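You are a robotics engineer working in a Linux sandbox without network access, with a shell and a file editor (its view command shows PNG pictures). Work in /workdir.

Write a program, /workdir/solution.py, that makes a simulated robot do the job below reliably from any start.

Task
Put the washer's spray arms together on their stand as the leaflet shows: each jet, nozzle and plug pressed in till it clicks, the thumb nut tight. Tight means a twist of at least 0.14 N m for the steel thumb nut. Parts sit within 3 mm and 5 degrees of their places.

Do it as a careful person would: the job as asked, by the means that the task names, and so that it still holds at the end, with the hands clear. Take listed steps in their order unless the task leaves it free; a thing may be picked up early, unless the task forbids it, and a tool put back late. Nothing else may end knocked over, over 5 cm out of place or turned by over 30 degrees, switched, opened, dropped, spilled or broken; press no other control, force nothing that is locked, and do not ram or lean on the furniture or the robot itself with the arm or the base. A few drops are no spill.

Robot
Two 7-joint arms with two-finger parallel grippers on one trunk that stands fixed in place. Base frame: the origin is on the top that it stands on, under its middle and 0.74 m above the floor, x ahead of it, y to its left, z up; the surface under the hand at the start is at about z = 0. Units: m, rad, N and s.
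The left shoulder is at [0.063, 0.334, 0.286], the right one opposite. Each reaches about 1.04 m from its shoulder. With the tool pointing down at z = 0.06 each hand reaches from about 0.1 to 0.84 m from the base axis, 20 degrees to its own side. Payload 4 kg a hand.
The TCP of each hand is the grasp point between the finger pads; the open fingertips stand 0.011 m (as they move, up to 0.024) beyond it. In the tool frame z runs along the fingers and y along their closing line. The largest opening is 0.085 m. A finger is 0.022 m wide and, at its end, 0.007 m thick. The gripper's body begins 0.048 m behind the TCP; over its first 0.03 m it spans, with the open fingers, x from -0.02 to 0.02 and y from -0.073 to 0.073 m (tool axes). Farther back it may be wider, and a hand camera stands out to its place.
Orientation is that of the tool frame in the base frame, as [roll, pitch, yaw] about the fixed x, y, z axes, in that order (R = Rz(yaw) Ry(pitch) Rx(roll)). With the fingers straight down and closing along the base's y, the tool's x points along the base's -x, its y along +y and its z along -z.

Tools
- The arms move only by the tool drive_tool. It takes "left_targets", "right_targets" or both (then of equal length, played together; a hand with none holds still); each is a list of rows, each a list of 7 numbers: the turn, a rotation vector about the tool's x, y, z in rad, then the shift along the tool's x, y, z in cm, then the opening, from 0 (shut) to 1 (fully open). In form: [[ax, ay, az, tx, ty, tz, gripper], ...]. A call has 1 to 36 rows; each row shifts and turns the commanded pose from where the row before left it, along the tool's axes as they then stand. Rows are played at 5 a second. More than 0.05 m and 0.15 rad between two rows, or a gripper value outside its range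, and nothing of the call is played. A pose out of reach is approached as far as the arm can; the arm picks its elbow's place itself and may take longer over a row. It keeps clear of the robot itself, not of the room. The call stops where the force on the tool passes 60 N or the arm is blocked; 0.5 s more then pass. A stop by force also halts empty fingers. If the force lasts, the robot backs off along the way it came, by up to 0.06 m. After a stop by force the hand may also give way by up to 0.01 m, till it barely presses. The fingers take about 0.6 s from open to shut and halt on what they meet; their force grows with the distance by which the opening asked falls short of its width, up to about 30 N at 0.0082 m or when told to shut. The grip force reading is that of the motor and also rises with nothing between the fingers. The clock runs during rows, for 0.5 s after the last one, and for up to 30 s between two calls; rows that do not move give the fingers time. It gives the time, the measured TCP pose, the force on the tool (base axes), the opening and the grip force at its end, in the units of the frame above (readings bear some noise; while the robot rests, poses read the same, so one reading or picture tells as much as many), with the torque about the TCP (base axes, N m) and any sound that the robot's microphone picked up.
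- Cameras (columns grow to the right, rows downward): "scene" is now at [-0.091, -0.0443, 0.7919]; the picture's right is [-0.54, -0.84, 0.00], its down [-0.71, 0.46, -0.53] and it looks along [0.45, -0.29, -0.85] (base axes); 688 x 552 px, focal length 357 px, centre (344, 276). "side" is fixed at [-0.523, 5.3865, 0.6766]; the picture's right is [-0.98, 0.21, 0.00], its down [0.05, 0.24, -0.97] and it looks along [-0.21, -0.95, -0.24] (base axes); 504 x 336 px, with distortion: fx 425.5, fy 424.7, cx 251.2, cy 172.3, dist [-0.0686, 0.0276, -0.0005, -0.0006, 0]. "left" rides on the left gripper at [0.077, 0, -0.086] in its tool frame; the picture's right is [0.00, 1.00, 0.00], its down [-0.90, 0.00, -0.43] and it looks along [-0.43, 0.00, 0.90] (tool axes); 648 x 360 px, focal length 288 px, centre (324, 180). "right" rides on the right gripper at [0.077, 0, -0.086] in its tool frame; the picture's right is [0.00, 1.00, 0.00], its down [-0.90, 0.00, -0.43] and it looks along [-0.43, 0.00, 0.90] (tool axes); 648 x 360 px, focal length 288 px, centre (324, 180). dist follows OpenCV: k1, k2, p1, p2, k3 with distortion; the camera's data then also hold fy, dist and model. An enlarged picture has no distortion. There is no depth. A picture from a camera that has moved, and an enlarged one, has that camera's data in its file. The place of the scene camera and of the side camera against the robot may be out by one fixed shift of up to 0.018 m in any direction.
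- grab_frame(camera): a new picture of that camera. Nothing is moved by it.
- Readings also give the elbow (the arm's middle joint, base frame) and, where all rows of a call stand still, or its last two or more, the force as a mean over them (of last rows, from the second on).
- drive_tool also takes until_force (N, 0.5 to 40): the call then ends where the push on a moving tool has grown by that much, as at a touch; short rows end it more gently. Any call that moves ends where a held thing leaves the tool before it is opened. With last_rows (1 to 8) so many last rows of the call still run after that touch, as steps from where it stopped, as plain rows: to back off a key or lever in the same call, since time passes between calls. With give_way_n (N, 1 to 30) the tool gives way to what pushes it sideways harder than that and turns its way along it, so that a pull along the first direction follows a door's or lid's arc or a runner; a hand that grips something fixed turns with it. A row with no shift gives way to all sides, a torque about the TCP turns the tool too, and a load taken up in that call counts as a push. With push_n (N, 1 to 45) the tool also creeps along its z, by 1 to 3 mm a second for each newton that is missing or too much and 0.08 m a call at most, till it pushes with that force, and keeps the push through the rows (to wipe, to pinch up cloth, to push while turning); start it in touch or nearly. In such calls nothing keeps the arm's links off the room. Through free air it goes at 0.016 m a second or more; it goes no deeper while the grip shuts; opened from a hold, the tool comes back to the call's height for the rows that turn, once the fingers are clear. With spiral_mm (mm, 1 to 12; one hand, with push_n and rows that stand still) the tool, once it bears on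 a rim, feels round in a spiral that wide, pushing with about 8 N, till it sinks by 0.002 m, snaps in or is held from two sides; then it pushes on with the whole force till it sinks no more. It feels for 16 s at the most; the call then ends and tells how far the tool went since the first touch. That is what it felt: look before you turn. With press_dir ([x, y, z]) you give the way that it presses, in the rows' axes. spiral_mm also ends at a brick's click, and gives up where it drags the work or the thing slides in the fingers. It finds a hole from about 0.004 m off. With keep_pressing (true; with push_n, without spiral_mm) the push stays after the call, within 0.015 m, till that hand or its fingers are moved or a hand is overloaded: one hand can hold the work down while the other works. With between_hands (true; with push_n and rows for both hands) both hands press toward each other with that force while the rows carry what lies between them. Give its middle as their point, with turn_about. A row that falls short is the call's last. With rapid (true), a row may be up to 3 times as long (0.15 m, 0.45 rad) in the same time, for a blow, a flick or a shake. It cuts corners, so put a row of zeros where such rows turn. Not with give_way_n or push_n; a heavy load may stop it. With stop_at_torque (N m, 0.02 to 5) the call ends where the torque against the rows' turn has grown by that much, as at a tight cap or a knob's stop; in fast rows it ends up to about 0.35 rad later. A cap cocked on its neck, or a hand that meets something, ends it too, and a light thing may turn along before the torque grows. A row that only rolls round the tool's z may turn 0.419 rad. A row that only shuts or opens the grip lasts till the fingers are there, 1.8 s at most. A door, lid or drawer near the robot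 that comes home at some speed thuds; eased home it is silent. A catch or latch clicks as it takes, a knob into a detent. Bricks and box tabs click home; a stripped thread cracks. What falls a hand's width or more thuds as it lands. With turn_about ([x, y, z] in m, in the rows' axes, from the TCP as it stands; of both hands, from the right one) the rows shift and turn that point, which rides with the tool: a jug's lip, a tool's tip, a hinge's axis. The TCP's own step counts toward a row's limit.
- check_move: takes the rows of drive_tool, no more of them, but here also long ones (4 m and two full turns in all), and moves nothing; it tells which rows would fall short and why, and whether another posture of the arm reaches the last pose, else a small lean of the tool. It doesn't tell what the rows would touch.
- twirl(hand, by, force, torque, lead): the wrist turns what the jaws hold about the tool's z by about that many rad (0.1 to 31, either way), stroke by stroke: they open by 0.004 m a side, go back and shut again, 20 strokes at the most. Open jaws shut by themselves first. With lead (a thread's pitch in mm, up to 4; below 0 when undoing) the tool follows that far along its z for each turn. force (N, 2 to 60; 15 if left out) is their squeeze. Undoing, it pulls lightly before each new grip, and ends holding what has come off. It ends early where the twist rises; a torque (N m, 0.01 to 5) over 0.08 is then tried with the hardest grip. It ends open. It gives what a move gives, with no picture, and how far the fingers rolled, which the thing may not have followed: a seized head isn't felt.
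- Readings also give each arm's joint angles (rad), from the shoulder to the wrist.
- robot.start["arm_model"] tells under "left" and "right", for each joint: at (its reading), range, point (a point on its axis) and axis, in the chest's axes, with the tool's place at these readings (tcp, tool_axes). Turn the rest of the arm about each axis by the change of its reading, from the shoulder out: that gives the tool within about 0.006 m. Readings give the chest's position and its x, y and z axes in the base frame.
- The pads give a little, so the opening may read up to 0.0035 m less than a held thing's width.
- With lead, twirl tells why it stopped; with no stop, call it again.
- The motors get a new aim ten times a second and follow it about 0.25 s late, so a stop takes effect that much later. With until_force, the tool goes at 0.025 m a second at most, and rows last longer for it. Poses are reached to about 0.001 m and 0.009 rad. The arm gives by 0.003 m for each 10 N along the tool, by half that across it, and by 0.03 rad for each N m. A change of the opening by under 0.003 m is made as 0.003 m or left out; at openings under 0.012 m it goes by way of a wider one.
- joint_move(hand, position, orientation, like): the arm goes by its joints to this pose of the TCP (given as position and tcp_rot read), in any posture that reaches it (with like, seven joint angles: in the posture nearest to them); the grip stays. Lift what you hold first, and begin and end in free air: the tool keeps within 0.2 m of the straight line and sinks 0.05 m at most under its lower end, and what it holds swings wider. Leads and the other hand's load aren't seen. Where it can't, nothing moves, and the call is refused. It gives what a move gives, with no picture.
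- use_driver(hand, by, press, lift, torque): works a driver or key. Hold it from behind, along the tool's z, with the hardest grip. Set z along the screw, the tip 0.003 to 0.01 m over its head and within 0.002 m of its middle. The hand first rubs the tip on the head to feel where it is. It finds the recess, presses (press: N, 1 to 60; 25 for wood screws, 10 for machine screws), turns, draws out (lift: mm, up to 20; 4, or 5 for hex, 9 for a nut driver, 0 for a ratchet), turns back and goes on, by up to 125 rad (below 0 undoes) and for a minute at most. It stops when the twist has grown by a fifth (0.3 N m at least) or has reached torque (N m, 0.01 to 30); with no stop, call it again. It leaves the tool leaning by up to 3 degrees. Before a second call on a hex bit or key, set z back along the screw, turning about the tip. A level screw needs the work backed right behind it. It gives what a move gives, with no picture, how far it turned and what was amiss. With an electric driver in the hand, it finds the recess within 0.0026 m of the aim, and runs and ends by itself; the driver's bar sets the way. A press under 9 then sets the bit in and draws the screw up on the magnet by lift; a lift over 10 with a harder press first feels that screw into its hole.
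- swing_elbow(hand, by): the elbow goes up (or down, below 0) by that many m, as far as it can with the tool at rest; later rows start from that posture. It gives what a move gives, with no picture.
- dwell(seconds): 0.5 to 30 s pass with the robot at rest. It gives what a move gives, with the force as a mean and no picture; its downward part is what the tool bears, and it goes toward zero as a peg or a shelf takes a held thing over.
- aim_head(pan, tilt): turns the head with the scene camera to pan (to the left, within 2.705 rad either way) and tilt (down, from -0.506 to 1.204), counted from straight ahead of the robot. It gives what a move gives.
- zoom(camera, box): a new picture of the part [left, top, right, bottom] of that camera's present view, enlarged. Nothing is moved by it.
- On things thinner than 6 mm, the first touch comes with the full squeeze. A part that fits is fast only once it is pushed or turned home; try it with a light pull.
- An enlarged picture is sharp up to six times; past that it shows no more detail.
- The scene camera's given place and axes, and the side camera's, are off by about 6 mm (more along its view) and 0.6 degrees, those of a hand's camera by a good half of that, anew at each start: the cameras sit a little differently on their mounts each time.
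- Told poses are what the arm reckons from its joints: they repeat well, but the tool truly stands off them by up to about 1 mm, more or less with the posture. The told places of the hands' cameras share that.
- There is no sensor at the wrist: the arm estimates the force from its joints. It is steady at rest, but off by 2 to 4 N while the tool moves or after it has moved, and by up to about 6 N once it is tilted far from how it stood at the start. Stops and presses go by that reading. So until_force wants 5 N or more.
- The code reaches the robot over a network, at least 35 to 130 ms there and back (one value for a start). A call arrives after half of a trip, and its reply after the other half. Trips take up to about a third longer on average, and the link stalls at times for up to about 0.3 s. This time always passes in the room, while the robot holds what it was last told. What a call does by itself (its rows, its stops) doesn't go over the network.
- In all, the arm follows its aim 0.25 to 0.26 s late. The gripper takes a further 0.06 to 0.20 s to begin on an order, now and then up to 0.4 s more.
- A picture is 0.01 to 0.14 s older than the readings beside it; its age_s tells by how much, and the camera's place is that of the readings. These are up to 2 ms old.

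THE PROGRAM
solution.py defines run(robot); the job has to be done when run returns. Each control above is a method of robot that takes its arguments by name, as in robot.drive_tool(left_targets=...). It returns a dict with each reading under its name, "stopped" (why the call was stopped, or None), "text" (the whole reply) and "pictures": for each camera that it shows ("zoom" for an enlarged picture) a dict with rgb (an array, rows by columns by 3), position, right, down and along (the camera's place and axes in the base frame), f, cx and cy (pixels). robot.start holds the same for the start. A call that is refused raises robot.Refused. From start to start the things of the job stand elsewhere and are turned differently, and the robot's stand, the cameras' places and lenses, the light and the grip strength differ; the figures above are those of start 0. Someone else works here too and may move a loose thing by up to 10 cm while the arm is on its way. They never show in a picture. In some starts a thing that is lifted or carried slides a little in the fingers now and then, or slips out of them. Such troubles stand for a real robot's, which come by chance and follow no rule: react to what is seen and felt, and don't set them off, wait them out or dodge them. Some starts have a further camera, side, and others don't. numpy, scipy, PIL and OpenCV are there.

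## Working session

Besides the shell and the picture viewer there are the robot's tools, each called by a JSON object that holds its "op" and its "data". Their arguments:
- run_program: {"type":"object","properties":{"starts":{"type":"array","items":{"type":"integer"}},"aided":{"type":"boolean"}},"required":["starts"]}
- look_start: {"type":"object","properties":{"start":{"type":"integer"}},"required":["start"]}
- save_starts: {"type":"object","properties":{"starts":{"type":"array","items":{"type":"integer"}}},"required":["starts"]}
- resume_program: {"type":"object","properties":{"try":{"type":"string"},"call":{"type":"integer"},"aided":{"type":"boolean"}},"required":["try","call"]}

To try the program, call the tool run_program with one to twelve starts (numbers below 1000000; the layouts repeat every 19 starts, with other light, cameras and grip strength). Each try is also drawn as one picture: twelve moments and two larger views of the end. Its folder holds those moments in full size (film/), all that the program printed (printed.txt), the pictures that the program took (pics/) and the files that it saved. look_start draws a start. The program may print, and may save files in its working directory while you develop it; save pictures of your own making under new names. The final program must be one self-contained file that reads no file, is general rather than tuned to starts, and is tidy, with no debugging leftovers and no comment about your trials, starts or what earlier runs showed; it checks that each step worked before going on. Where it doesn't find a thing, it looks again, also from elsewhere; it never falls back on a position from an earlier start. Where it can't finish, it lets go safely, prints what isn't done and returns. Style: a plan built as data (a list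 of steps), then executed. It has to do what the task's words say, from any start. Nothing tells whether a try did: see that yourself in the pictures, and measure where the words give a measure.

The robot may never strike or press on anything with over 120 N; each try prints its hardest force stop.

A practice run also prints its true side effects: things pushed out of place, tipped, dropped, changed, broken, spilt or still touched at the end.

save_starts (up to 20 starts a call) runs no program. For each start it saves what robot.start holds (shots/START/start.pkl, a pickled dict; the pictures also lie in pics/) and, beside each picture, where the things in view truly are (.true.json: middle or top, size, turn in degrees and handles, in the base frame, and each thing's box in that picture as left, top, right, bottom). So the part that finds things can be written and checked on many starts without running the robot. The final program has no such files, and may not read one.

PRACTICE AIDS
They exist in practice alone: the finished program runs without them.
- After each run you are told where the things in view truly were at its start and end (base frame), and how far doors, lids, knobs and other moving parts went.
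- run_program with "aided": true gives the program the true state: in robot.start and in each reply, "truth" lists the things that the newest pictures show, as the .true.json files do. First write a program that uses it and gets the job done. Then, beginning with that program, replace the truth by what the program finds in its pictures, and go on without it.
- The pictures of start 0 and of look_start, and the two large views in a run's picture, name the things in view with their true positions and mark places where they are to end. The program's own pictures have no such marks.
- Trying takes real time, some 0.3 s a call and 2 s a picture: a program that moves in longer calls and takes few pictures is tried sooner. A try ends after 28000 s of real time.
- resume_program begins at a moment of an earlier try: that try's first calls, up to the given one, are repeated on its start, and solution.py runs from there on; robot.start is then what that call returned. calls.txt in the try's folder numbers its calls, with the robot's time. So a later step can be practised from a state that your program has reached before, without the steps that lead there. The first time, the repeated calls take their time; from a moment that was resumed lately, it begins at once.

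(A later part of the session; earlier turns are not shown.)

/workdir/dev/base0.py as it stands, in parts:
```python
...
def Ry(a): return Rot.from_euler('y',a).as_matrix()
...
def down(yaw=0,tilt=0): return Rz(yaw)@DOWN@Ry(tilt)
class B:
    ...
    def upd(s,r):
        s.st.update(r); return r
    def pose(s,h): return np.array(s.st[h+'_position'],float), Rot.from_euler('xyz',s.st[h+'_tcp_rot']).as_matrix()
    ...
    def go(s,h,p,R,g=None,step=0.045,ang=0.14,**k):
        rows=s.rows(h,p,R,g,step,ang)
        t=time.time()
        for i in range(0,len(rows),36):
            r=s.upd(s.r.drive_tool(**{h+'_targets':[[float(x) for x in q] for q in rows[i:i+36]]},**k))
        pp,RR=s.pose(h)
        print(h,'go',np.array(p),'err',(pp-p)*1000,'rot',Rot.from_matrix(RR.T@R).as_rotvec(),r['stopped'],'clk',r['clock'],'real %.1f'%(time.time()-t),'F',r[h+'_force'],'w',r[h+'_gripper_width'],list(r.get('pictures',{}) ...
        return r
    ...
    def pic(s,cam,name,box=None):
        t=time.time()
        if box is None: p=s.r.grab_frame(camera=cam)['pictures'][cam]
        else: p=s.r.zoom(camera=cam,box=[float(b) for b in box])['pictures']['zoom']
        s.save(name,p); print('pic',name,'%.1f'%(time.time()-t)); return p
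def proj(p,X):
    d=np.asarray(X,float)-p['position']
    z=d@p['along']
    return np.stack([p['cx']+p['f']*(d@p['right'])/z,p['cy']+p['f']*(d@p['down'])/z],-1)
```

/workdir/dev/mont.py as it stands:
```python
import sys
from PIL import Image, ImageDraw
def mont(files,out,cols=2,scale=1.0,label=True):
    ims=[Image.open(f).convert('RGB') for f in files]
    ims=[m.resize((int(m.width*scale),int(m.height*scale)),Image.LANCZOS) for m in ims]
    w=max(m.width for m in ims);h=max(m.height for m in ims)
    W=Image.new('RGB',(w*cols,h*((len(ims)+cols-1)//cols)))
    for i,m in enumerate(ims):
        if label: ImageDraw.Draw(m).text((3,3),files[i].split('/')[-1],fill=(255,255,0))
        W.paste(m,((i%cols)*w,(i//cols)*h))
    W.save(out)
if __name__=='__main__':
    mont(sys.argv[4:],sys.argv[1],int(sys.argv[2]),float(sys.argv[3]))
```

View /workdir/pics/m.png

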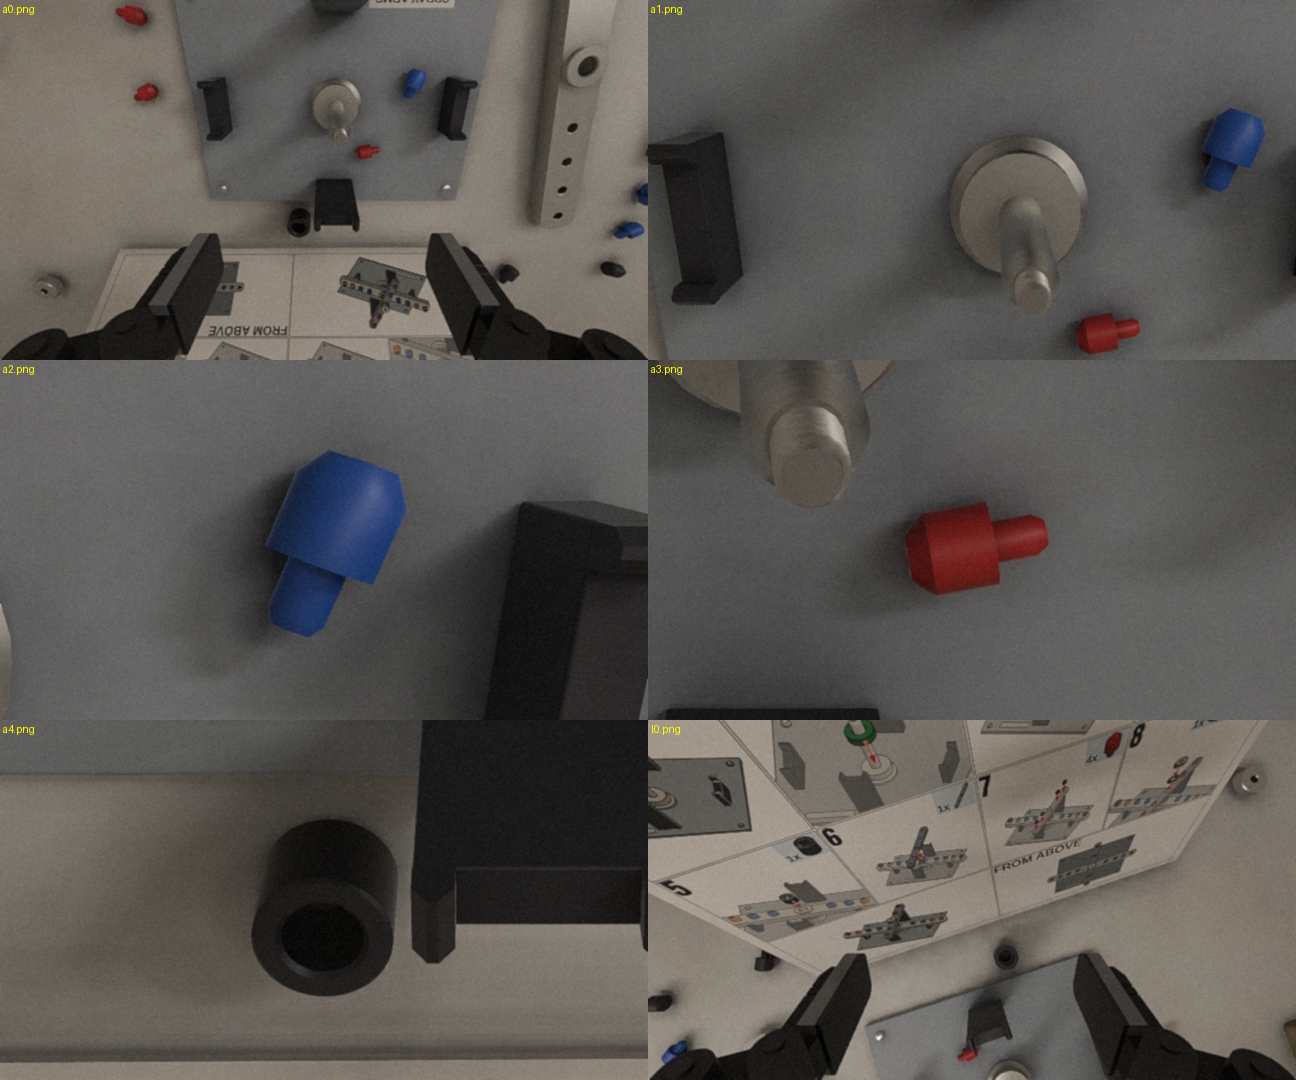

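View /workdir/pics/m2.png

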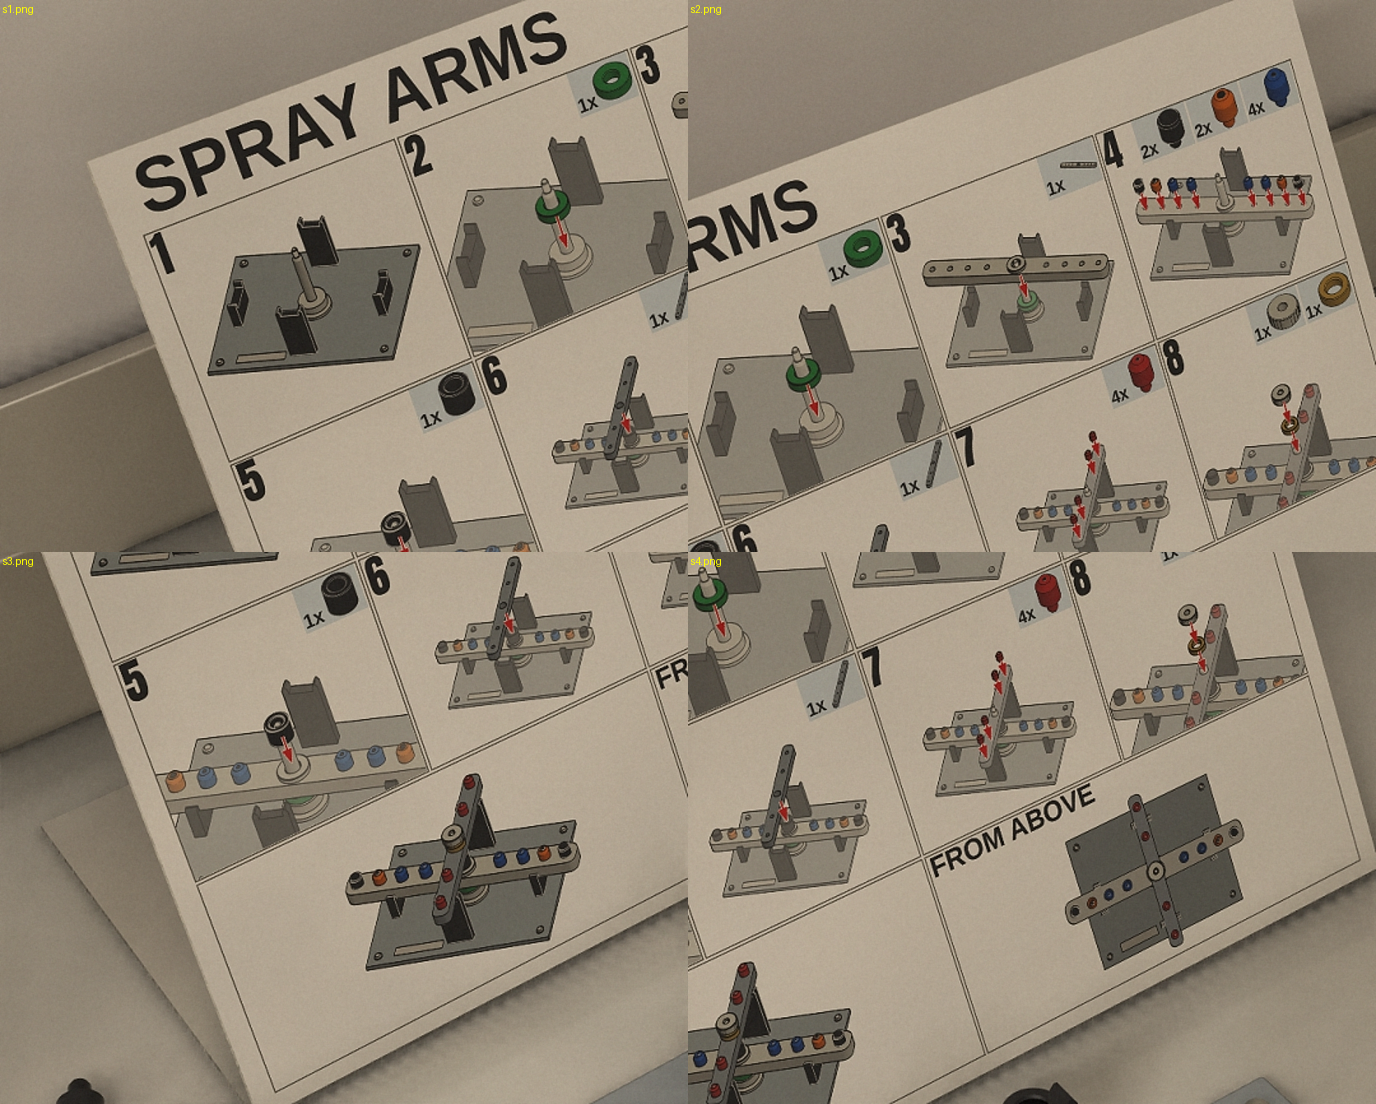

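```bash
cd /workdir; python3 - <<'E'
import pickle,numpy as np
from scipy.spatial.transform import Rotation as Rot
np.set_printoptions(precision=4,suppress=True)
for s in range(19):
    st=pickle.load(open(f'shots/{s}/start.pkl','rb'))
    o=[]
    for c,p in st['pictures'].items():
        if c=='side': continue
        o.append(f"{c} {p['rgb'].shape[:2]} f{p['f']} {p['cx']},{p['cy']} {p.get('dist','')}")
    p=st['pictures']['left'];R=Rot.from_euler('xyz',st['left_tcp_rot']).as_matrix()
    print(s,*o,R.T@(p['position']-st['left_position']),R.T@p['along'])
E
cat dev/base0.py > solution.py; cat >> solution.py <<'E'
def grip(b,h,g):
    b.g[h]=g
    r=b.upd(b.r.drive_tool(**{h+'_targets':[[0,0,0,0,0,0,g]]})); print('grip',g,r[h+'_gripper_width'],r['clock'],r[h+'_finger_force'])
def run(robot):
    b=B(robot)
    b.go('left',[0.45,0.22,0.25],down())
    b.pic('left','f_full')
    for g in (1,0.5,0.25,0):
        grip(b,'left',g)
        b.pic('left',f'f{int(g*100)}',[162,180,486,360] if g==1 else [216,160,432,280])
    # side views of the right hand
    b.go('right',[0.40,-0.2,0.20],down())
    R=down(np.pi/2,0)@Ry(np.radians(90+25.4))
    print(R)
    R=down(-np.pi/2,np.radians(90-25.4))
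    print(R, R@[-0.43,0,0.9])
    if (R@[-0.43,0,0.9])[2]<-0.3: R=down(-np.pi/2,-np.radians(90-25.4))
    print(R, R@[-0.43,0,0.9])
    cam=np.array([0.40,0.28,0.29])
    tcp=cam-R@[0.077,0,-0.086]
    b.go('left',tcp,R,g=1)
    b.pic('left','h_full')
    b.pic('left','h_side',[174,80,474,247])
    grip(b,'right',0.25)
    b.pic('left','h_side2',[174,80,474,247])
    b.go('right',[0.40,-0.2,0.20],down(np.pi/2))
    b.pic('left','h_front25',[174,80,474,247])
    b.pic('left','h_front25z',[234,160,414,260])
    grip(b,'right',0.0)
    b.pic('left','h_front0z',[234,160,414,260])
    grip(b,'right',0.55)
    b.pic('left','h_front55z',[234,160,414,260])
    grip(b,'right',1.0)
    b.pic('left','h_front100z',[234,160,414,260])
    b.pic('left','h_front100',[174,80,474,247])
    S=np.array([0.362,-0.455,0.04])
    b.go('right',[0.40,-0.4,0.25],down(np.pi/2))
    for i,(yaw,tilt) in enumerate([(np.pi/2,0.3),(np.pi/2,-0.45),(np.pi,-0.3),(0.0,-0.4),(0,0.44)]):
        R=down(yaw,tilt); a=R@[-0.43,0,0.9]
        tcp=S-0.36*a-R@[0.077,0,-0.086]
        print(tcp)
        b.go('right',tcp,R)
        b.pic('right',f'st{i}',[174,90,474,257])
    print([t for t in b.st['truth'] if 'jet' not in t['name'] and 'nozzle' not in t['name']])
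    r=robot.zoom(camera='right',box=[304,170,344,190]); print(r['truth'])
E
```

```text
0 scene (552, 688) f357.2 344.0,276.0  right (360, 648) f288.4 324.0,180.0  left (360, 648) f288.4 324.0,180.0  [ 0.0771  0.0009 -0.0863] [-0.4284  0.001   0.9036]
1 scene (552, 688) f261.7 344.0,276.0  right (360, 648) f288.4 324.0,180.0  left (360, 648) f288.4 324.0,180.0  [ 0.0776  0.0004 -0.0861] [-0.4309  0.0003  0.9024]
2 scene (552, 688) f317.8 344.0,276.0  right (360, 648) f288.4 324.0,180.0  left (360, 648) f288.4 324.0,180.0  [ 0.0763 -0.0006 -0.0862] [-0.4301  0.001   0.9028]
3 scene (552, 688) f332.3 344.0,276.0  right (360, 648) f288.4 324.0,180.0  left (360, 648) f288.4 324.0,180.0  [ 0.0763 -0.0001 -0.086 ] [-0.4304  0.0017  0.9026]
4 scene (552, 688) f323.5 344.0,276.0  right (360, 648) f288.4 324.0,180.0  left (360, 648) f288.4 324.0,180.0  [ 0.077  -0.001  -0.0864] [-0.4296  0.0023  0.903 ]
5 scene (552, 688) f348.3 344.0,276.0  right (360, 648) f288.4 324.0,180.0  left (360, 648) f288.4 324.0,180.0  [ 0.0762 -0.0001 -0.086 ] [-0.4308  0.0003  0.9024]
6 scene (552, 688) f262.2 344.0,276.0  right (360, 648) f288.4 324.0,180.0  left (360, 648) f288.4 324.0,180.0  [ 0.0756 -0.0007 -0.0846] [-0.4297  0.0004  0.903 ]
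7 scene (552, 688) f314.7 344.0,276.0  right (360, 648) f288.4 324.0,180.0  left (360, 648) f288.4 324.0,180.0  [ 0.0773  0.0003 -0.0864] [-0.4306 -0.0009  0.9026]
8 scene (552, 688) f305.9 344.0,276.0  right (360, 648) f288.4 324.0,180.0  left (360, 648) f288.4 324.0,180.0  [ 0.0767  0.0008 -0.0863] [-0.4289 -0.0016  0.9034]
9 scene (552, 688) f283.4 344.0,276.0  right (360, 648) f288.4 324.0,180.0  left (360, 648) f288.4 324.0,180.0  [ 0.077   0.0005 -0.0861] [-0.43    0.0001  0.9028]
10 scene (552, 688) f296.6 344.0,276.0  right (360, 648) f288.4 324.0,180.0  left (360, 648) f288.4 324.0,180.0  [ 0.0772 -0.0008 -0.0861] [-0.4324  0.0018  0.9016]
11 scene (552, 688) f332.5 344.0,276.0  right (360, 648) f288.4 324.0,180.0  left (360, 648) f288.4 324.0,180.0  [ 0.0767  0.0008 -0.0862] [-0.4298 -0.0024  0.903 ]
12 scene (552, 688) f274.6 344.0,276.0  right (360, 648) f288.4 324.0,180.0  left (360, 648) f288.4 324.0,180.0  [ 0.0763 -0.0003 -0.0864] [-0.4304  0.0003  0.9026]
13 scene (552, 688) f334.1 344.0,276.0  right (360, 648) f288.4 324.0,180.0  left (360, 648) f288.4 324.0,180.0  [ 0.0779  0.0001 -0.0861] [-0.4292  0.0004  0.9031]
14 scene (552, 688) f314.8 344.0,276.0  right (360, 648) f288.4 324.0,180.0  left (360, 648) f288.4 324.0,180.0  [ 0.0777 -0.0001 -0.0859] [-0.4317 -0.0024  0.902 ]
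15 scene (552, 688) f357.5 344.0,276.0  right (360, 648) f288.4 324.0,180.0  left (360, 648) f288.4 324.0,180.0  [ 0.0766  0.0006 -0.0858] [-0.43   -0.0002  0.9029]
16 scene (552, 688) f276.8 344.0,276.0  right (360, 648) f288.4 324.0,180.0  left (360, 648) f288.4 324.0,180.0  [ 0.0765  0.0006 -0.0859] [-0.4292  0.0009  0.9032]
17 scene (552, 688) f326.9 344.0,276.0  right (360, 648) f288.4 324.0,180.0  left (360, 648) f288.4 324.0,180.0  [ 0.0775 -0.0007 -0.0862] [-0.4315 -0.0014  0.9022]
18 scene (552, 688) f322.3 344.0,276.0  right (360, 648) f288.4 324.0,180.0  left (360, 648) f288.4 324.0,180.0  [ 0.0767  0.0006 -0.0862] [-0.4322 -0.0011  0.9018]
```

{"op": "run_program", "data": {"starts": [0], "aided": true}}

```text
start 0: the program ran to its end; ended at 47 s after 38 calls; force stops 0; side effects: none; picture: runs/004_start0/film.png
truly, at the start (base frame, m): bearing ring middle [0.367, 0.009, 0.005], turned -168.0 degrees; wide wash arm middle [0.34, -0.239, 0.012], turned 12.0 degrees; spacer sleeve middle [0.504, -0.488, 0.011], turned 62.0 degrees; narrow rinse arm middle [0.13, -0.498, 0.008], turned 141.0 degrees; brass bush middle [0.397, -0.88, 0.004], turned -20.0 degrees; steel thumb nut middle [0.605, -0.815, 0.008], turned 159.0 degrees; red rinse nozzle middle [0.3, -0.622, 0.007], turned -102.0 degrees; red rinse nozzle middle [0.419, -0.417, 0.013], turned 101.0 degrees; red rinse nozzle middle [0.364, -0.627, 0.007], turned -66.0 degrees; red rinse nozzle middle [0.202, -0.824, 0.007], turned 100.0 degrees; blue wash jet middle [0.469, -0.112, 0.009], turned -151.0 degrees; blue wash jet middle [0.355, -0.381, 0.015], turned -18.0 degrees; blue wash jet middle [0.511, 0.023, 0.009], turned -102.0 degrees; blue wash jet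 middle [0.517, -0.112, 0.009], turned -55.0 degrees; orange wash jet middle [0.158, -0.127, 0.009], turned -36.0 degrees; orange wash jet middle [0.202, -0.346, 0.009], turned 114.0 degrees
truly, at the end (base frame, m): bearing ring middle [0.367, 0.009, 0.005], turned -168.0 degrees; wide wash arm middle [0.34, -0.239, 0.012], turned 12.0 degrees; spacer sleeve middle [0.504, -0.488, 0.011], turned 62.0 degrees; narrow rinse arm middle [0.13, -0.498, 0.008], turned 141.0 degrees; brass bush middle [0.397, -0.88, 0.004], turned -20.0 degrees; red rinse nozzle middle [0.3, -0.622, 0.007], turned -102.0 degrees; red rinse nozzle middle [0.419, -0.417, 0.013], turned 101.0 degrees; red rinse nozzle middle [0.364, -0.627, 0.007], turned -66.0 degrees; red rinse nozzle middle [0.202, -0.824, 0.007], turned 100.0 degrees; blue wash jet middle [0.469, -0.112, 0.009], turned -151.0 degrees; blue wash jet middle [0.355, -0.381, 0.015], turned -18.0 degrees; blue wash jet middle [0.511, 0.023, 0.009], turned -102.0 degrees; blue wash jet middle [0.517, -0.112, 0.009], turned -55.0 degrees; orange wash jet middle [0.158, -0.127, 0.009], turned -36.0 degrees; orange wash jet middle [0.202, -0.346, 0.009], turned 114.0 degrees; black end plug middle [0.575, -0.102, 0.009], turned 74.0 degrees
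[0.0, 0.008]}, {'name': 'steel thumb nut', 'centre': [0.605, -0.815, 0.008], 'size': [0.03, 0.03, 0.015], 'yaw': 159.0, 'tilt': 0, 'foot_top_z': [0.0, 0.015]}]
[{'name': 'bearing ring', 'centre': [0.367, 0.009, 0.005], 'size': [0.036, 0.036, 0.01], 'yaw': -168.0, 'tilt': 0, 'foot_top_z': [0.0, 0.01]}, {'name': 'wide wash arm', 'centre': [0.34, -0.239, 0.012], 'size': [0.34, 0.036, 0.024], 'yaw': 12.0, 'tilt': 0, 'foot_top_z': [0.0, 0.024]}, {'name': 'spacer sleeve', 'centre': [0.504, -0.488, 0.011], 'size': [0.026, 0.026, 0.022], 'yaw': 62.0, 'tilt': 0, 'foot_top_z': [0.0, 0.022]}, {'name': 'narrow rinse arm', 'centre': [0.13, -0.498, 0.008], 'size': [0.024, 0.25, 0.016], 'yaw': 141.0, 'tilt': 0, 'foot_top_z': [0.0, 0.016]}, {'name': 'brass bush', 'centre': [0.397, -0.88, 0.004], 'size': [0.028, 0.028, 0.008], 'yaw': -20.0, 'tilt': 0, 'foot_top_z': [0.0, 0.008]}, {'name': 'steel thumb nut', 'centre': [0.605, -0.815, 0.008], 'size': [0.03, 0.03, 0.015], 'yaw': 159.0, 'tilt': 0, 'foot_top_z': [0.0, 0.015]}, {'name': 'red rinse nozzle', 'centre': [0.3, -0.622, 0.007], 'size': [0.014, 0.014, 0.023], 'yaw': -102.0, 'tilt': 90, 'foot_top_z': [0.0, 0.014]}, {'name': 'red rinse nozzle', 'centre': [0.419, -0.417, 0.013], 'size': [0.014, 0.014, 0.023], 'yaw': 101.0, 'tilt': 90, 'foot_top_z': [0.006, 0.02]}, {'name': 'red rinse nozzle', 'centre': [0.364, -0.627, 0.007], 'size': [0.014, 0.014, 0.023], 'yaw': -66.0, 'tilt': 90, 'foot_top_z': [0.0, 0.014]}, {'name': 'red rinse nozzle', 'centre': [0.202, -0.824, 0.007], 'size': [0.014, 0.014, 0.023], 'yaw': 100.0, 'tilt': 90, 'foot_top_z': [0.0, 0.014]}, {'name': 'blue wash jet', 'centre': [0.469, -0.112, 0.009], 'size': [0.017, 0.017, 0.025], 'yaw': -151.0, 'tilt': 90, 'foot_top_z': [0.0, 0.017]}, {'name': 'blue wash jet', 'centre': [0.355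, -0.381, 0.015], 'size': [0.017, 0.017, 0.025], 'yaw': -18.0, 'tilt': 90, 'foot_top_z': [0.006, 0.023]}, {'name': 'blue wash jet', 'centre': [0.511, 0.023, 0.009], 'size': [0.017, 0.017, 0.025], 'yaw': -102.0, 'tilt': 90, 'foot_top_z': [0.0, 0.017]}, {'name': 'blue wash jet', 'centre': [0.517, -0.112, 0.009], 'size': [0.017, 0.017, 0.025], 'yaw': -55.0, 'tilt': 90, 'foot_top_z': [0.0, 0.017]}, {'name': 'orange wash jet', 'centre': [0.158, -0.127, 0.009], 'size': [0.017, 0.017, 0.025], 'yaw': -36.0, 'tilt': 90, 'foot_top_z': [0.0, 0.017]}, {'name': 'orange wash jet', 'centre': [0.202, -0.346, 0.009], 'size': [0.017, 0.017, 0.025], 'yaw': 114.0, 'tilt': 90, 'foot_top_z': [0.0, 0.017]}]
```

```bash
cd /workdir; cut -c1-200 runs/004_start0/printed.txt | grep -v '^pic' | head -40; cd runs/004_start0; python3 ../../dev/mont.py ../../pics/m.png 2 1 f_full.png f100.png f50.png f25.png f0.png h_full.png;  python3 ../../dev/mont.py ../../pics/m2.png 2 1 h_side.png h_side2.png h_front25.png h_front100.png h_front0z.png h_front25z.png h_front55z.png h_front100z.png;  python3 ../../dev/mont.py ../../pics/m3.png 2 1 st?.png
```

```text
left go [0.45 0.22 0.25] err [-0.9  0.5  0.7] rot [-0.0016  0.      0.0016] None clk 2.2 real 1.8 F [-0.2, -2.3, -0.2] w 0.0851 []
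grip 1 0.0851 3.3 0.0
grip 0.5 0.0429 4.9 0.0
grip 0.25 0.0216 6.4 0.1
grip 0 0.0 7.9 24.7
right go [ 0.4 -0.2  0.2] err [-1.   0.1  0.3] rot [-0.0036  0.      0.0006] None clk 11.1 real 3.0 F [-1.7, -1.4, 0.4] w 0.0851 []
[[ 0.     -1.     -0.    ]
 [ 0.4289  0.     -0.9033]
 [ 0.9033  0.      0.4289]]
[[-0.      1.     -0.    ]
 [ 0.4289  0.      0.9033]
 [ 0.9033  0.     -0.4289]] [-0.      0.6286 -0.7745]
[[-0.      1.      0.    ]
 [ 0.4289  0.     -0.9033]
 [-0.9033  0.     -0.4289]] [ 0.     -0.9974  0.0024]
left go [0.4    0.1693 0.3227] err [ 0.9     0.0148 -0.4684] rot [-0.0016 -0.0015  0.0009] None clk 15.8 real 4.1 F [-0.3, -0.8, -2.1] w 0.0851 []
grip 0.25 0.0216 17.8 0.1
right go [ 0.4 -0.2  0.2] err [ 0.9  0.2 -0.2] rot [ 0.0016 -0.      0.0008] None clk 21.1 real 2.9 F [-1.2, 0.6, -0.2] w 0.0216 []
grip 0.0 0.0 23.1 24.2
grip 0.55 0.0464 24.6 0.1
grip 1.0 0.0851 26.1 0.0
right go [ 0.4  -0.4   0.25] err [0.3 0.6 0.2] rot [-0.0006  0.004   0.0068] None clk 29.1 real 2.3 F [-1.6, 0.1, -0.4] w 0.0851 []
[ 0.362  -0.459   0.2904]
right go [ 0.362  -0.459   0.2904] err [-1.2     0.2914 -0.9616] rot [-0.0012  0.001  -0.0012] None clk 31.1 real 1.8 F [-0.8, 0.8, -0.8] w 0.0851 []
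[ 0.362  -0.6286  0.2205]
right go [ 0.362  -0.6286  0.2205] err [-0.5    -0.0234  0.7339] rot [-0.0028 -0.005   0.0016] None clk 33.6 real 2.0 F [-1.6, -0.5, 1.1] w 0.0851 []
[ 0.5067 -0.455   0.2444]
right go [ 0.5067 -0.455   0.2444] err [ 1.541  -0.4     0.2214] rot [-0.0022  0.003  -0.0019] None clk 37.0 real 2.9 F [-1.9, -0.9, 0.3] w 0.0851 []
[ 0.1977 -0.455   0.2289]
right go [ 0.1977 -0.455   0.2289] err [ 0.6401 -0.6     0.9842] rot [-0.0014  0.      0.0005] None clk 43.3 real 4.8 F [0.5, -1.5, -0.7] w 0.0851 []
[ 0.393  -0.455   0.2885]
right go [ 0.393  -0.455   0.2885] err [ 0.1161  1.1    -0.769 ] rot [ 0.0013 -0.003  -0.0014] None clk 46.1 real 1.8 F [-2.4, 0.2, 0.5] w 0.0851 []
[{'name': 'bearing ring', 'centre': [0.367, 0.009, 0.005], 'size': [0.036, 0.036, 0.01], 'yaw': -168.0, 'tilt': 0, 'foot_top_z': [0.0, 0.01]}, {'name': 'wide wash arm', 'centre': [0.34, -0.239, 0.012]
[{'name': 'bearing ring', 'centre': [0.367, 0.009, 0.005], 'size': [0.036, 0.036, 0.01], 'yaw': -168.0, 'tilt': 0, 'foot_top_z': [0.0, 0.01]}, {'name': 'wide wash arm', 'centre': [0.34, -0.239, 0.012]
```

View /workdir/pics/m.png

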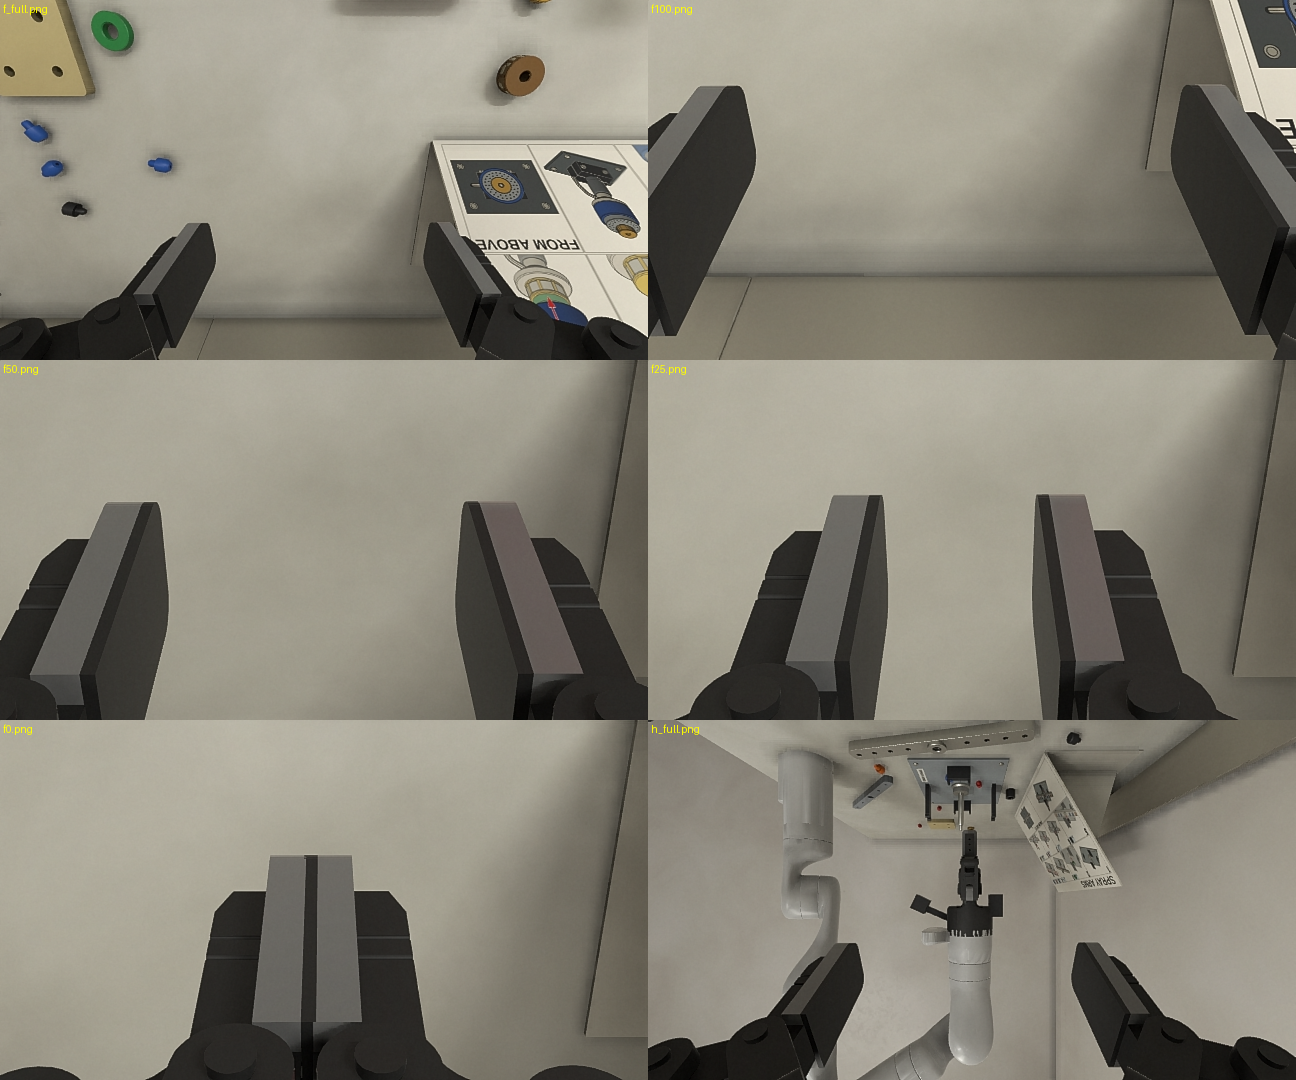

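View /workdir/pics/m2.png

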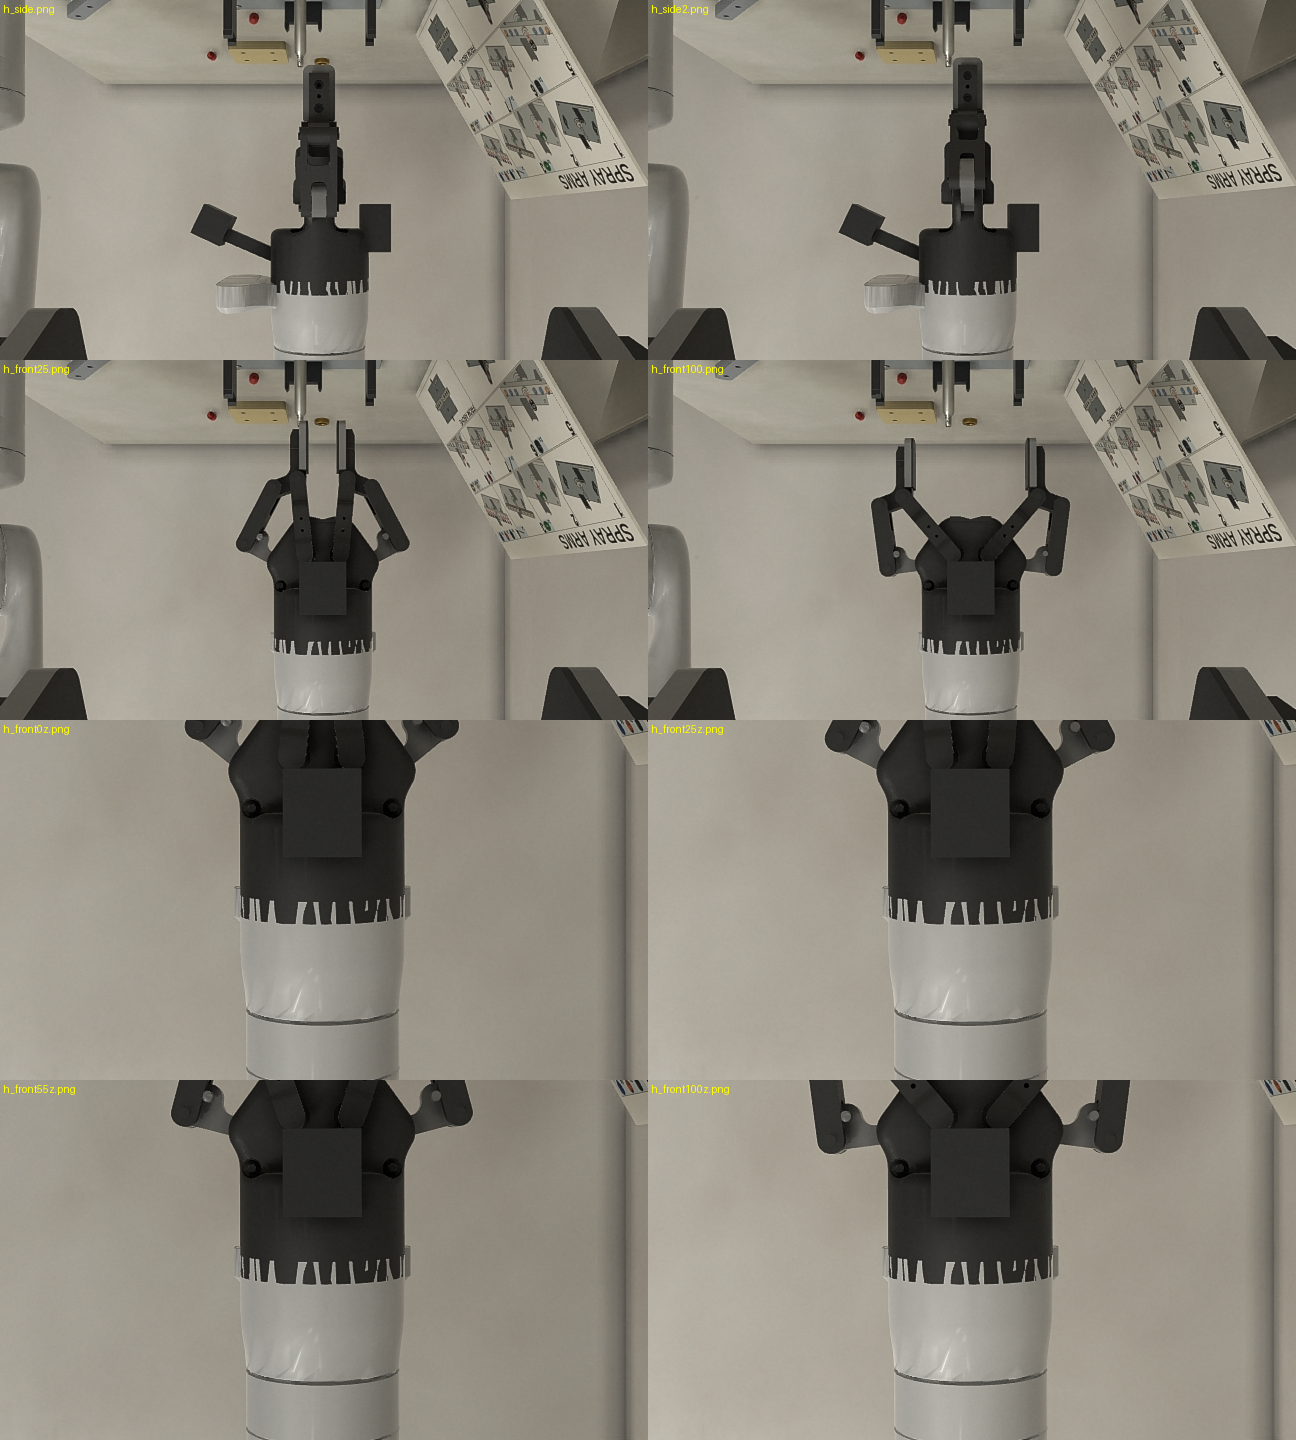

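View /workdir/pics/m3.png

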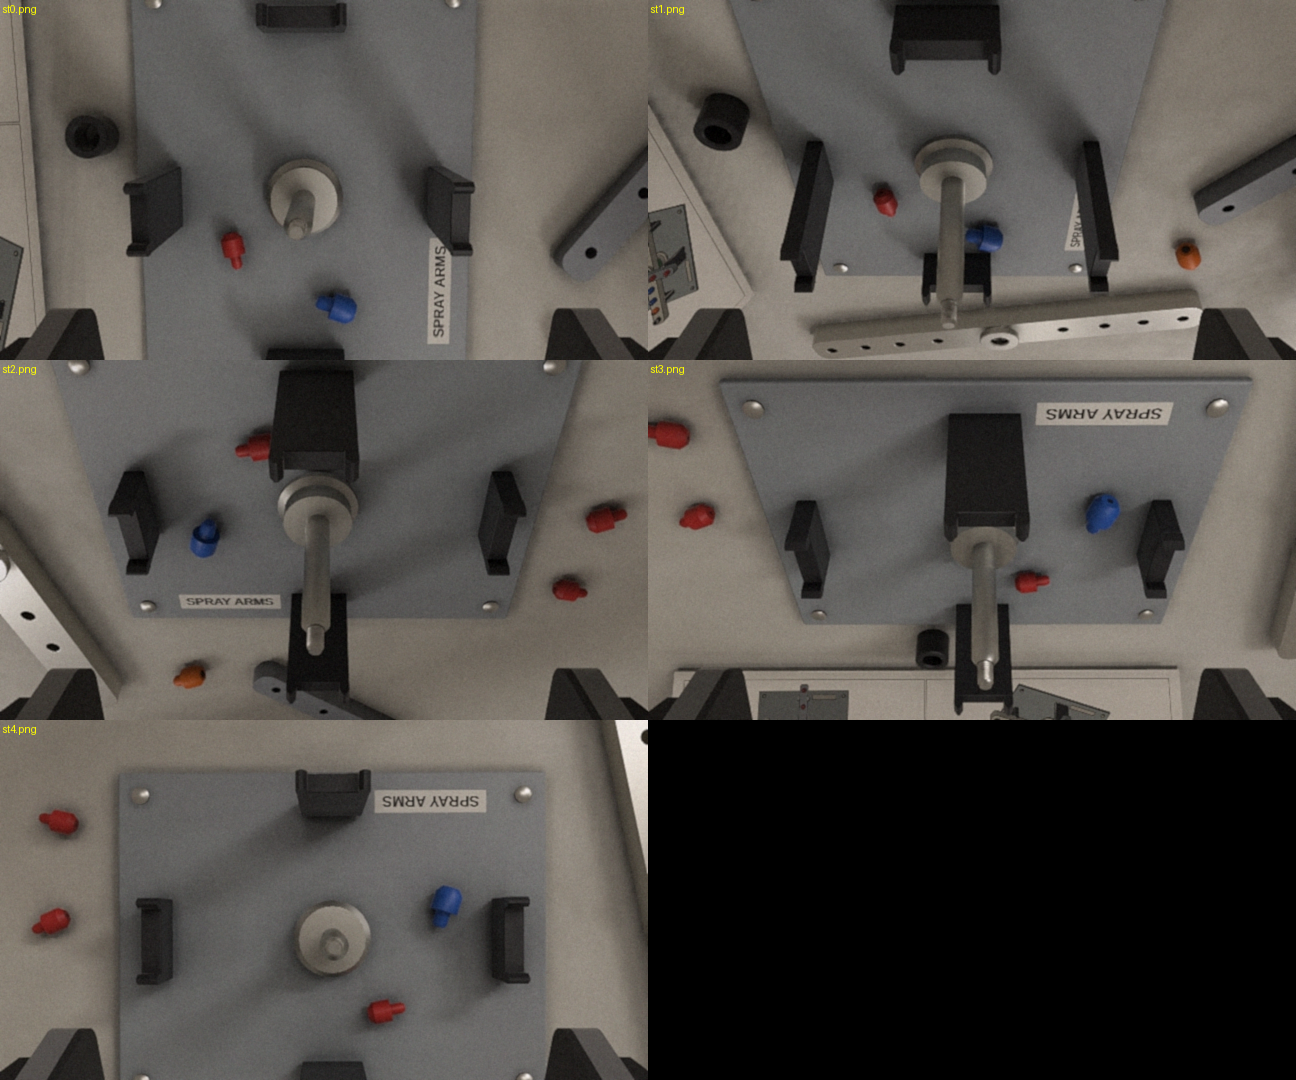

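```bash
cd /workdir; cat > dev/tri.py <<'E'
import pickle,numpy as np
np.set_printoptions(precision=4,suppress=True)
P=[pickle.load(open(f'runs/004_start0/st{i}.pkl','rb'))[0] for i in range(5)]
def tri(obs):
    A=np.zeros((3,3));b=np.zeros(3)
    for i,u,v in obs:
        u-=648*(i%2); v-=360*(i//2)
        p=P[i]; d=p['along']+p['right']*(u-p['cx'])/p['f']+p['down']*(v-p['cy'])/p['f']; d/=np.linalg.norm(d)
        M=np.eye(3)-np.outer(d,d);A+=M;b+=M@p['position']
    return np.linalg.solve(A,b)
print('top',tri([(0,296,231),(1,949,323),(2,315,648),(3,985,683),(4,335,946)]))
print('flange',tri([(0,304,197),(1,953,180),(2,317,516),(3,984,545),(4,333,938)]))
print('screw near left',tri([(1,1076,268),(2,147,606),(3,1217,407),(4,523,794)]))
print('screw near right',tri([(0,454,2),(2,490,606),(3,753,408),(4,141,795)]))
print('screw far left',tri([(1,841,268),(2,79,367),(3,1146,615)]))
print('low tip L far',tri([(3,1157,596),(4,520,979),(1,928,302)]))
print('tall tip near R',tri([(0,464,187),(2,341,700),(3,952,538),(4,301,772)]))
E
python3 dev/tri.py
cat dev/base0.py > solution.py; cat >> solution.py <<'E'
def grip(b,h,g):
    b.g[h]=g
    r=b.upd(b.r.drive_tool(**{h+'_targets':[[0,0,0,0,0,0,g]]})); print('grip',g,r[h+'_gripper_width'],r['clock'],r[h+'_finger_force'])
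def look(b,h,name,X,yaw,tilt,dist,z):
    R=down(yaw,tilt); a=R@[-0.43,0,0.903]; up=R@[0.903,0,0.43]
    tcp=np.array(X)-dist*(a+0.15*up)-R@[0.077,0,-0.086]
    b.go(h,tcp,R)
    p0=dict(position=b.pose(h)[0]+b.pose(h)[1]@[0.077,0,-0.086],along=a,right=R[:,1],down=-up,f=288.4,cx=324,cy=180)
    u,v=proj(p0,X); w=324/z; hh=180/z
    v=max(v,hh)
    b.pic(h,name,[u-w,v-hh,u+w,v+hh])
def run(robot):
    b=B(robot)
    look(b,'left','ring',[0.367,0.009,0.005],0,0,0.22,6)
    look(b,'left','plug',[0.575,-0.102,0.009],0,0.3,0.22,6)
    look(b,'left','blue',[0.511,0.023,0.009],0,0.3,0.22,6)
    look(b,'left','orange',[0.158,-0.127,0.009],-1.2,0.3,0.22,6)
    b.go('left',[0.4,0.2,0.3],down())
    look(b,'right','wash0',[0.34,-0.239,0.012],np.pi/2+0.2,0.35,0.32,1.6)
    look(b,'right','wash1',[0.34,-0.239,0.012],np.pi/2+0.2,-0.3,0.30,1.6)
    look(b,'right','wash2',[0.34,-0.239,0.012],np.pi/2+0.2,-0.3,0.30,6)
    look(b,'right','wash3',[0.44,-0.218,0.02],np.pi/2+0.2,-0.1,0.22,4)
    look(b,'right','sp0',[0.36,-0.455,0.115],np.pi/2,-0.6,0.22,5)
    look(b,'right','sp1',[0.36,-0.455,0.02],np.pi/2,-0.4,0.32,6)
    look(b,'right','sad0',[0.36,-0.56,0.035],np.pi/2,-0.5,0.28,6)
    look(b,'right','sad1',[0.275,-0.455,0.085],np.pi,-0.3,0.28,6)
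    look(b,'right','bush',[0.397,-0.88,0.004],0.5,0,0.22,6)
    look(b,'right','nut',[0.605,-0.815,0.008],0.,0,0.22,6)
    b.go('right',[0.3,-0.65,0.25],down(0.9))
    look(b,'right','rinse0',[0.13,-0.498,0.008],2.46,0.3,0.32,2)
    look(b,'right','rinse1',[0.13,-0.498,0.008],2.46,0.3,0.32,6)
E
```

```text
top [ 0.3748 -0.4496  0.1174]
flange [ 0.375  -0.4493  0.0212]
screw near left [ 0.2845 -0.3298  0.0088]
screw near right [ 0.2851 -0.5686  0.0087]
screw far left [ 0.4632 -0.33    0.0094]
low tip L far [ 0.3962 -0.343   0.0452]
tall tip near R [ 0.2929 -0.4652  0.0923]
```

{"op": "run_program", "data": {"starts": [0]}}

```text
start 0: the program ran to its end; ended at 51 s after 34 calls; force stops 0; side effects: none; picture: runs/005_start0/film.png
truly, at the start (base frame, m): bearing ring middle [0.367, 0.009, 0.005], turned -168.0 degrees; wide wash arm middle [0.34, -0.239, 0.012], turned 12.0 degrees; spacer sleeve middle [0.504, -0.488, 0.011], turned 62.0 degrees; narrow rinse arm middle [0.13, -0.498, 0.008], turned 141.0 degrees; brass bush middle [0.397, -0.88, 0.004], turned -20.0 degrees; steel thumb nut middle [0.605, -0.815, 0.008], turned 159.0 degrees; red rinse nozzle middle [0.3, -0.622, 0.007], turned -102.0 degrees; red rinse nozzle middle [0.419, -0.417, 0.013], turned 101.0 degrees; red rinse nozzle middle [0.364, -0.627, 0.007], turned -66.0 degrees; red rinse nozzle middle [0.202, -0.824, 0.007], turned 100.0 degrees; blue wash jet middle [0.469, -0.112, 0.009], turned -151.0 degrees; blue wash jet middle [0.355, -0.381, 0.015], turned -18.0 degrees; blue wash jet middle [0.511, 0.023, 0.009], turned -102.0 degrees; blue wash jet middle [0.517, -0.112, 0.009], turned -55.0 degrees; orange wash jet middle [0.158, -0.127, 0.009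], turned -36.0 degrees; orange wash jet middle [0.202, -0.346, 0.009], turned 114.0 degrees
truly, at the end (base frame, m): bearing ring middle [0.367, 0.009, 0.005], turned -168.0 degrees; wide wash arm middle [0.34, -0.239, 0.012], turned 12.0 degrees; spacer sleeve middle [0.504, -0.488, 0.011], turned 62.0 degrees; narrow rinse arm middle [0.13, -0.498, 0.008], turned 141.0 degrees; brass bush middle [0.397, -0.88, 0.004], turned -20.0 degrees; steel thumb nut middle [0.605, -0.815, 0.008], turned 159.0 degrees; red rinse nozzle middle [0.3, -0.622, 0.007], turned -102.0 degrees; red rinse nozzle middle [0.419, -0.417, 0.013], turned 101.0 degrees; blue wash jet middle [0.469, -0.112, 0.009], turned -151.0 degrees; blue wash jet middle [0.355, -0.381, 0.015], turned -18.0 degrees; blue wash jet middle [0.511, 0.023, 0.009], turned -102.0 degrees; blue wash jet middle [0.517, -0.112, 0.009], turned -55.0 degrees; orange wash jet middle [0.158, -0.127, 0.009], turned -36.0 degrees; orange wash jet middle [0.202, -0.346, 0.009], turned 114.0 degrees; black end plug middle [0.575, -0.102, 0.009], turned 74.0 degrees; black end plug middle [0.583, -0.233, 0.009], turned -23.0 degrees
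9  0.7    -0.2794] rot [-0.0051 -0.004  -0.0015] None clk 7.4 real 2.0 F [-0.5, -1.3, -0.4] w 0.0851 []
pic blue 0.8
left go [ 0.1758 -0.1728  0.1266] err [-0.5066  1.0012 -1.2794] rot [ 0.0094 -0.007  -0.0025] None clk 10.4 real 2.2 F [-0.2, 1.2, 0.2] w 0.0851 []
pic orange 1.1
left go [0.4 0.2 0.3] err [ 0.4  0.5 -2.9] rot [-0.0066 -0.004  -0.0016] None clk 14.2 real 3.0 F [-1.5, 0.1, 0.9] w 0.0851 []
right go [ 0.328  -0.1797  0.228 ] err [-0.388   0.5431  0.6392] rot [-0.0039  0.001   0.0007] None clk 17.6 real 2.3 F [-2.6, -0.2, -0.6] w 0.0851 []
pic wash0 1.0
right go [ 0.3541 -0.3088  0.2038] err [-0.4487 -0.5022  0.3311] rot [0.0024 0.004  0.0027] None clk 20.2 real 1.8 F [-1.8, -0.1, 0.2] w 0.0851 []
pic wash1 0.7
right go [ 0.3541 -0.3088  0.2038] err [ 0.0513  0.1978 -0.3689] rot [-0.0002  0.002  -0.0059] None clk 21.4 real 0.7 F [-1.9, 0.3, -0.6] w 0.0851 []
pic wash2 0.7
right go [ 0.4401 -0.2185  0.1474] err [-0.2045 -0.9847  0.2659] rot [-0.003  -0.006   0.0058] None clk 24.1 real 1.8 F [-1.7, -1.7, 0.3] w 0.0851 []
pic wash3 0.9
right go [ 0.36   -0.5166  0.2266] err [-0.8     1.8566 -0.9819] rot [ 0.0038  0.002  -0.0026] None clk 27.4 real 2.6 F [-0.6, -0.5, -0.1] w 0.0851 []
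pic sp0 0.8
right go [ 0.36   -0.558   0.2192] err [ 0.4    -0.7322  1.1706] rot [-0.0025  0.001  -0.002 ] None clk 28.7 real 0.9 F [-1.7, -0.8, -1.5] w 0.0851 []
pic sp1 0.8
right go [ 0.36   -0.6534  0.1946] err [-0.7     0.1497 -0.9406] rot [ 0.0041 -0.001  -0.0028] None clk 30.4 real 1.0 F [-1.4, -0.8, -0.1] w 0.0851 []
pic sad0 1.0
right go [ 0.3349 -0.455   0.26  ] err [ 0.1288  0.6    -0.524 ] rot [ 0.0035 -0.003   0.0029] None clk 33.9 real 2.3 F [-2.4, 0.9, 0.5] w 0.0851 []
pic sad1 0.7
right go [ 0.4077 -0.8742  0.1309] err [-0.9056 -0.7485  0.45  ] rot [-0.0016 -0.     -0.0064] None clk 38.7 real 2.8 F [-1.4, -0.3, 0.9] w 0.0851 []
pic bush 0.9
right go [ 0.6172 -0.815   0.1349] err [-33.299  -7.3    -0.85 ] rot [-0.0046  0.0002  0.0726] None clk 42.6 real 2.5 F [-1.5, 0.2, -0.1] w 0.0851 []
pic nut 0.8
right go [ 0.3  -0.65  0.25] err [-1.5 -1.1  0.5] rot [-0.0016  0.003   0.0006] None clk 46.2 real 2.2 F [-0.7, -0.6, 0.5] w 0.0851 []
right go [ 0.0915 -0.4668  0.2267] err [-0.2875 -1.4451  0.4873] rot [-0.001  -0.005   0.0044] None clk 49.3 real 2.5 F [0.1, -0.4, -0.1] w 0.0851 []
pic rinse0 0.7
right go [ 0.0915 -0.4668  0.2267] err [-0.3875  0.1549 -0.5127] rot [0.0008 0.01   0.0025] None clk 50.4 real 0.6 F [0.0, -0.1, -0.8] w 0.0851 []
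pic rinse1 0.7
```

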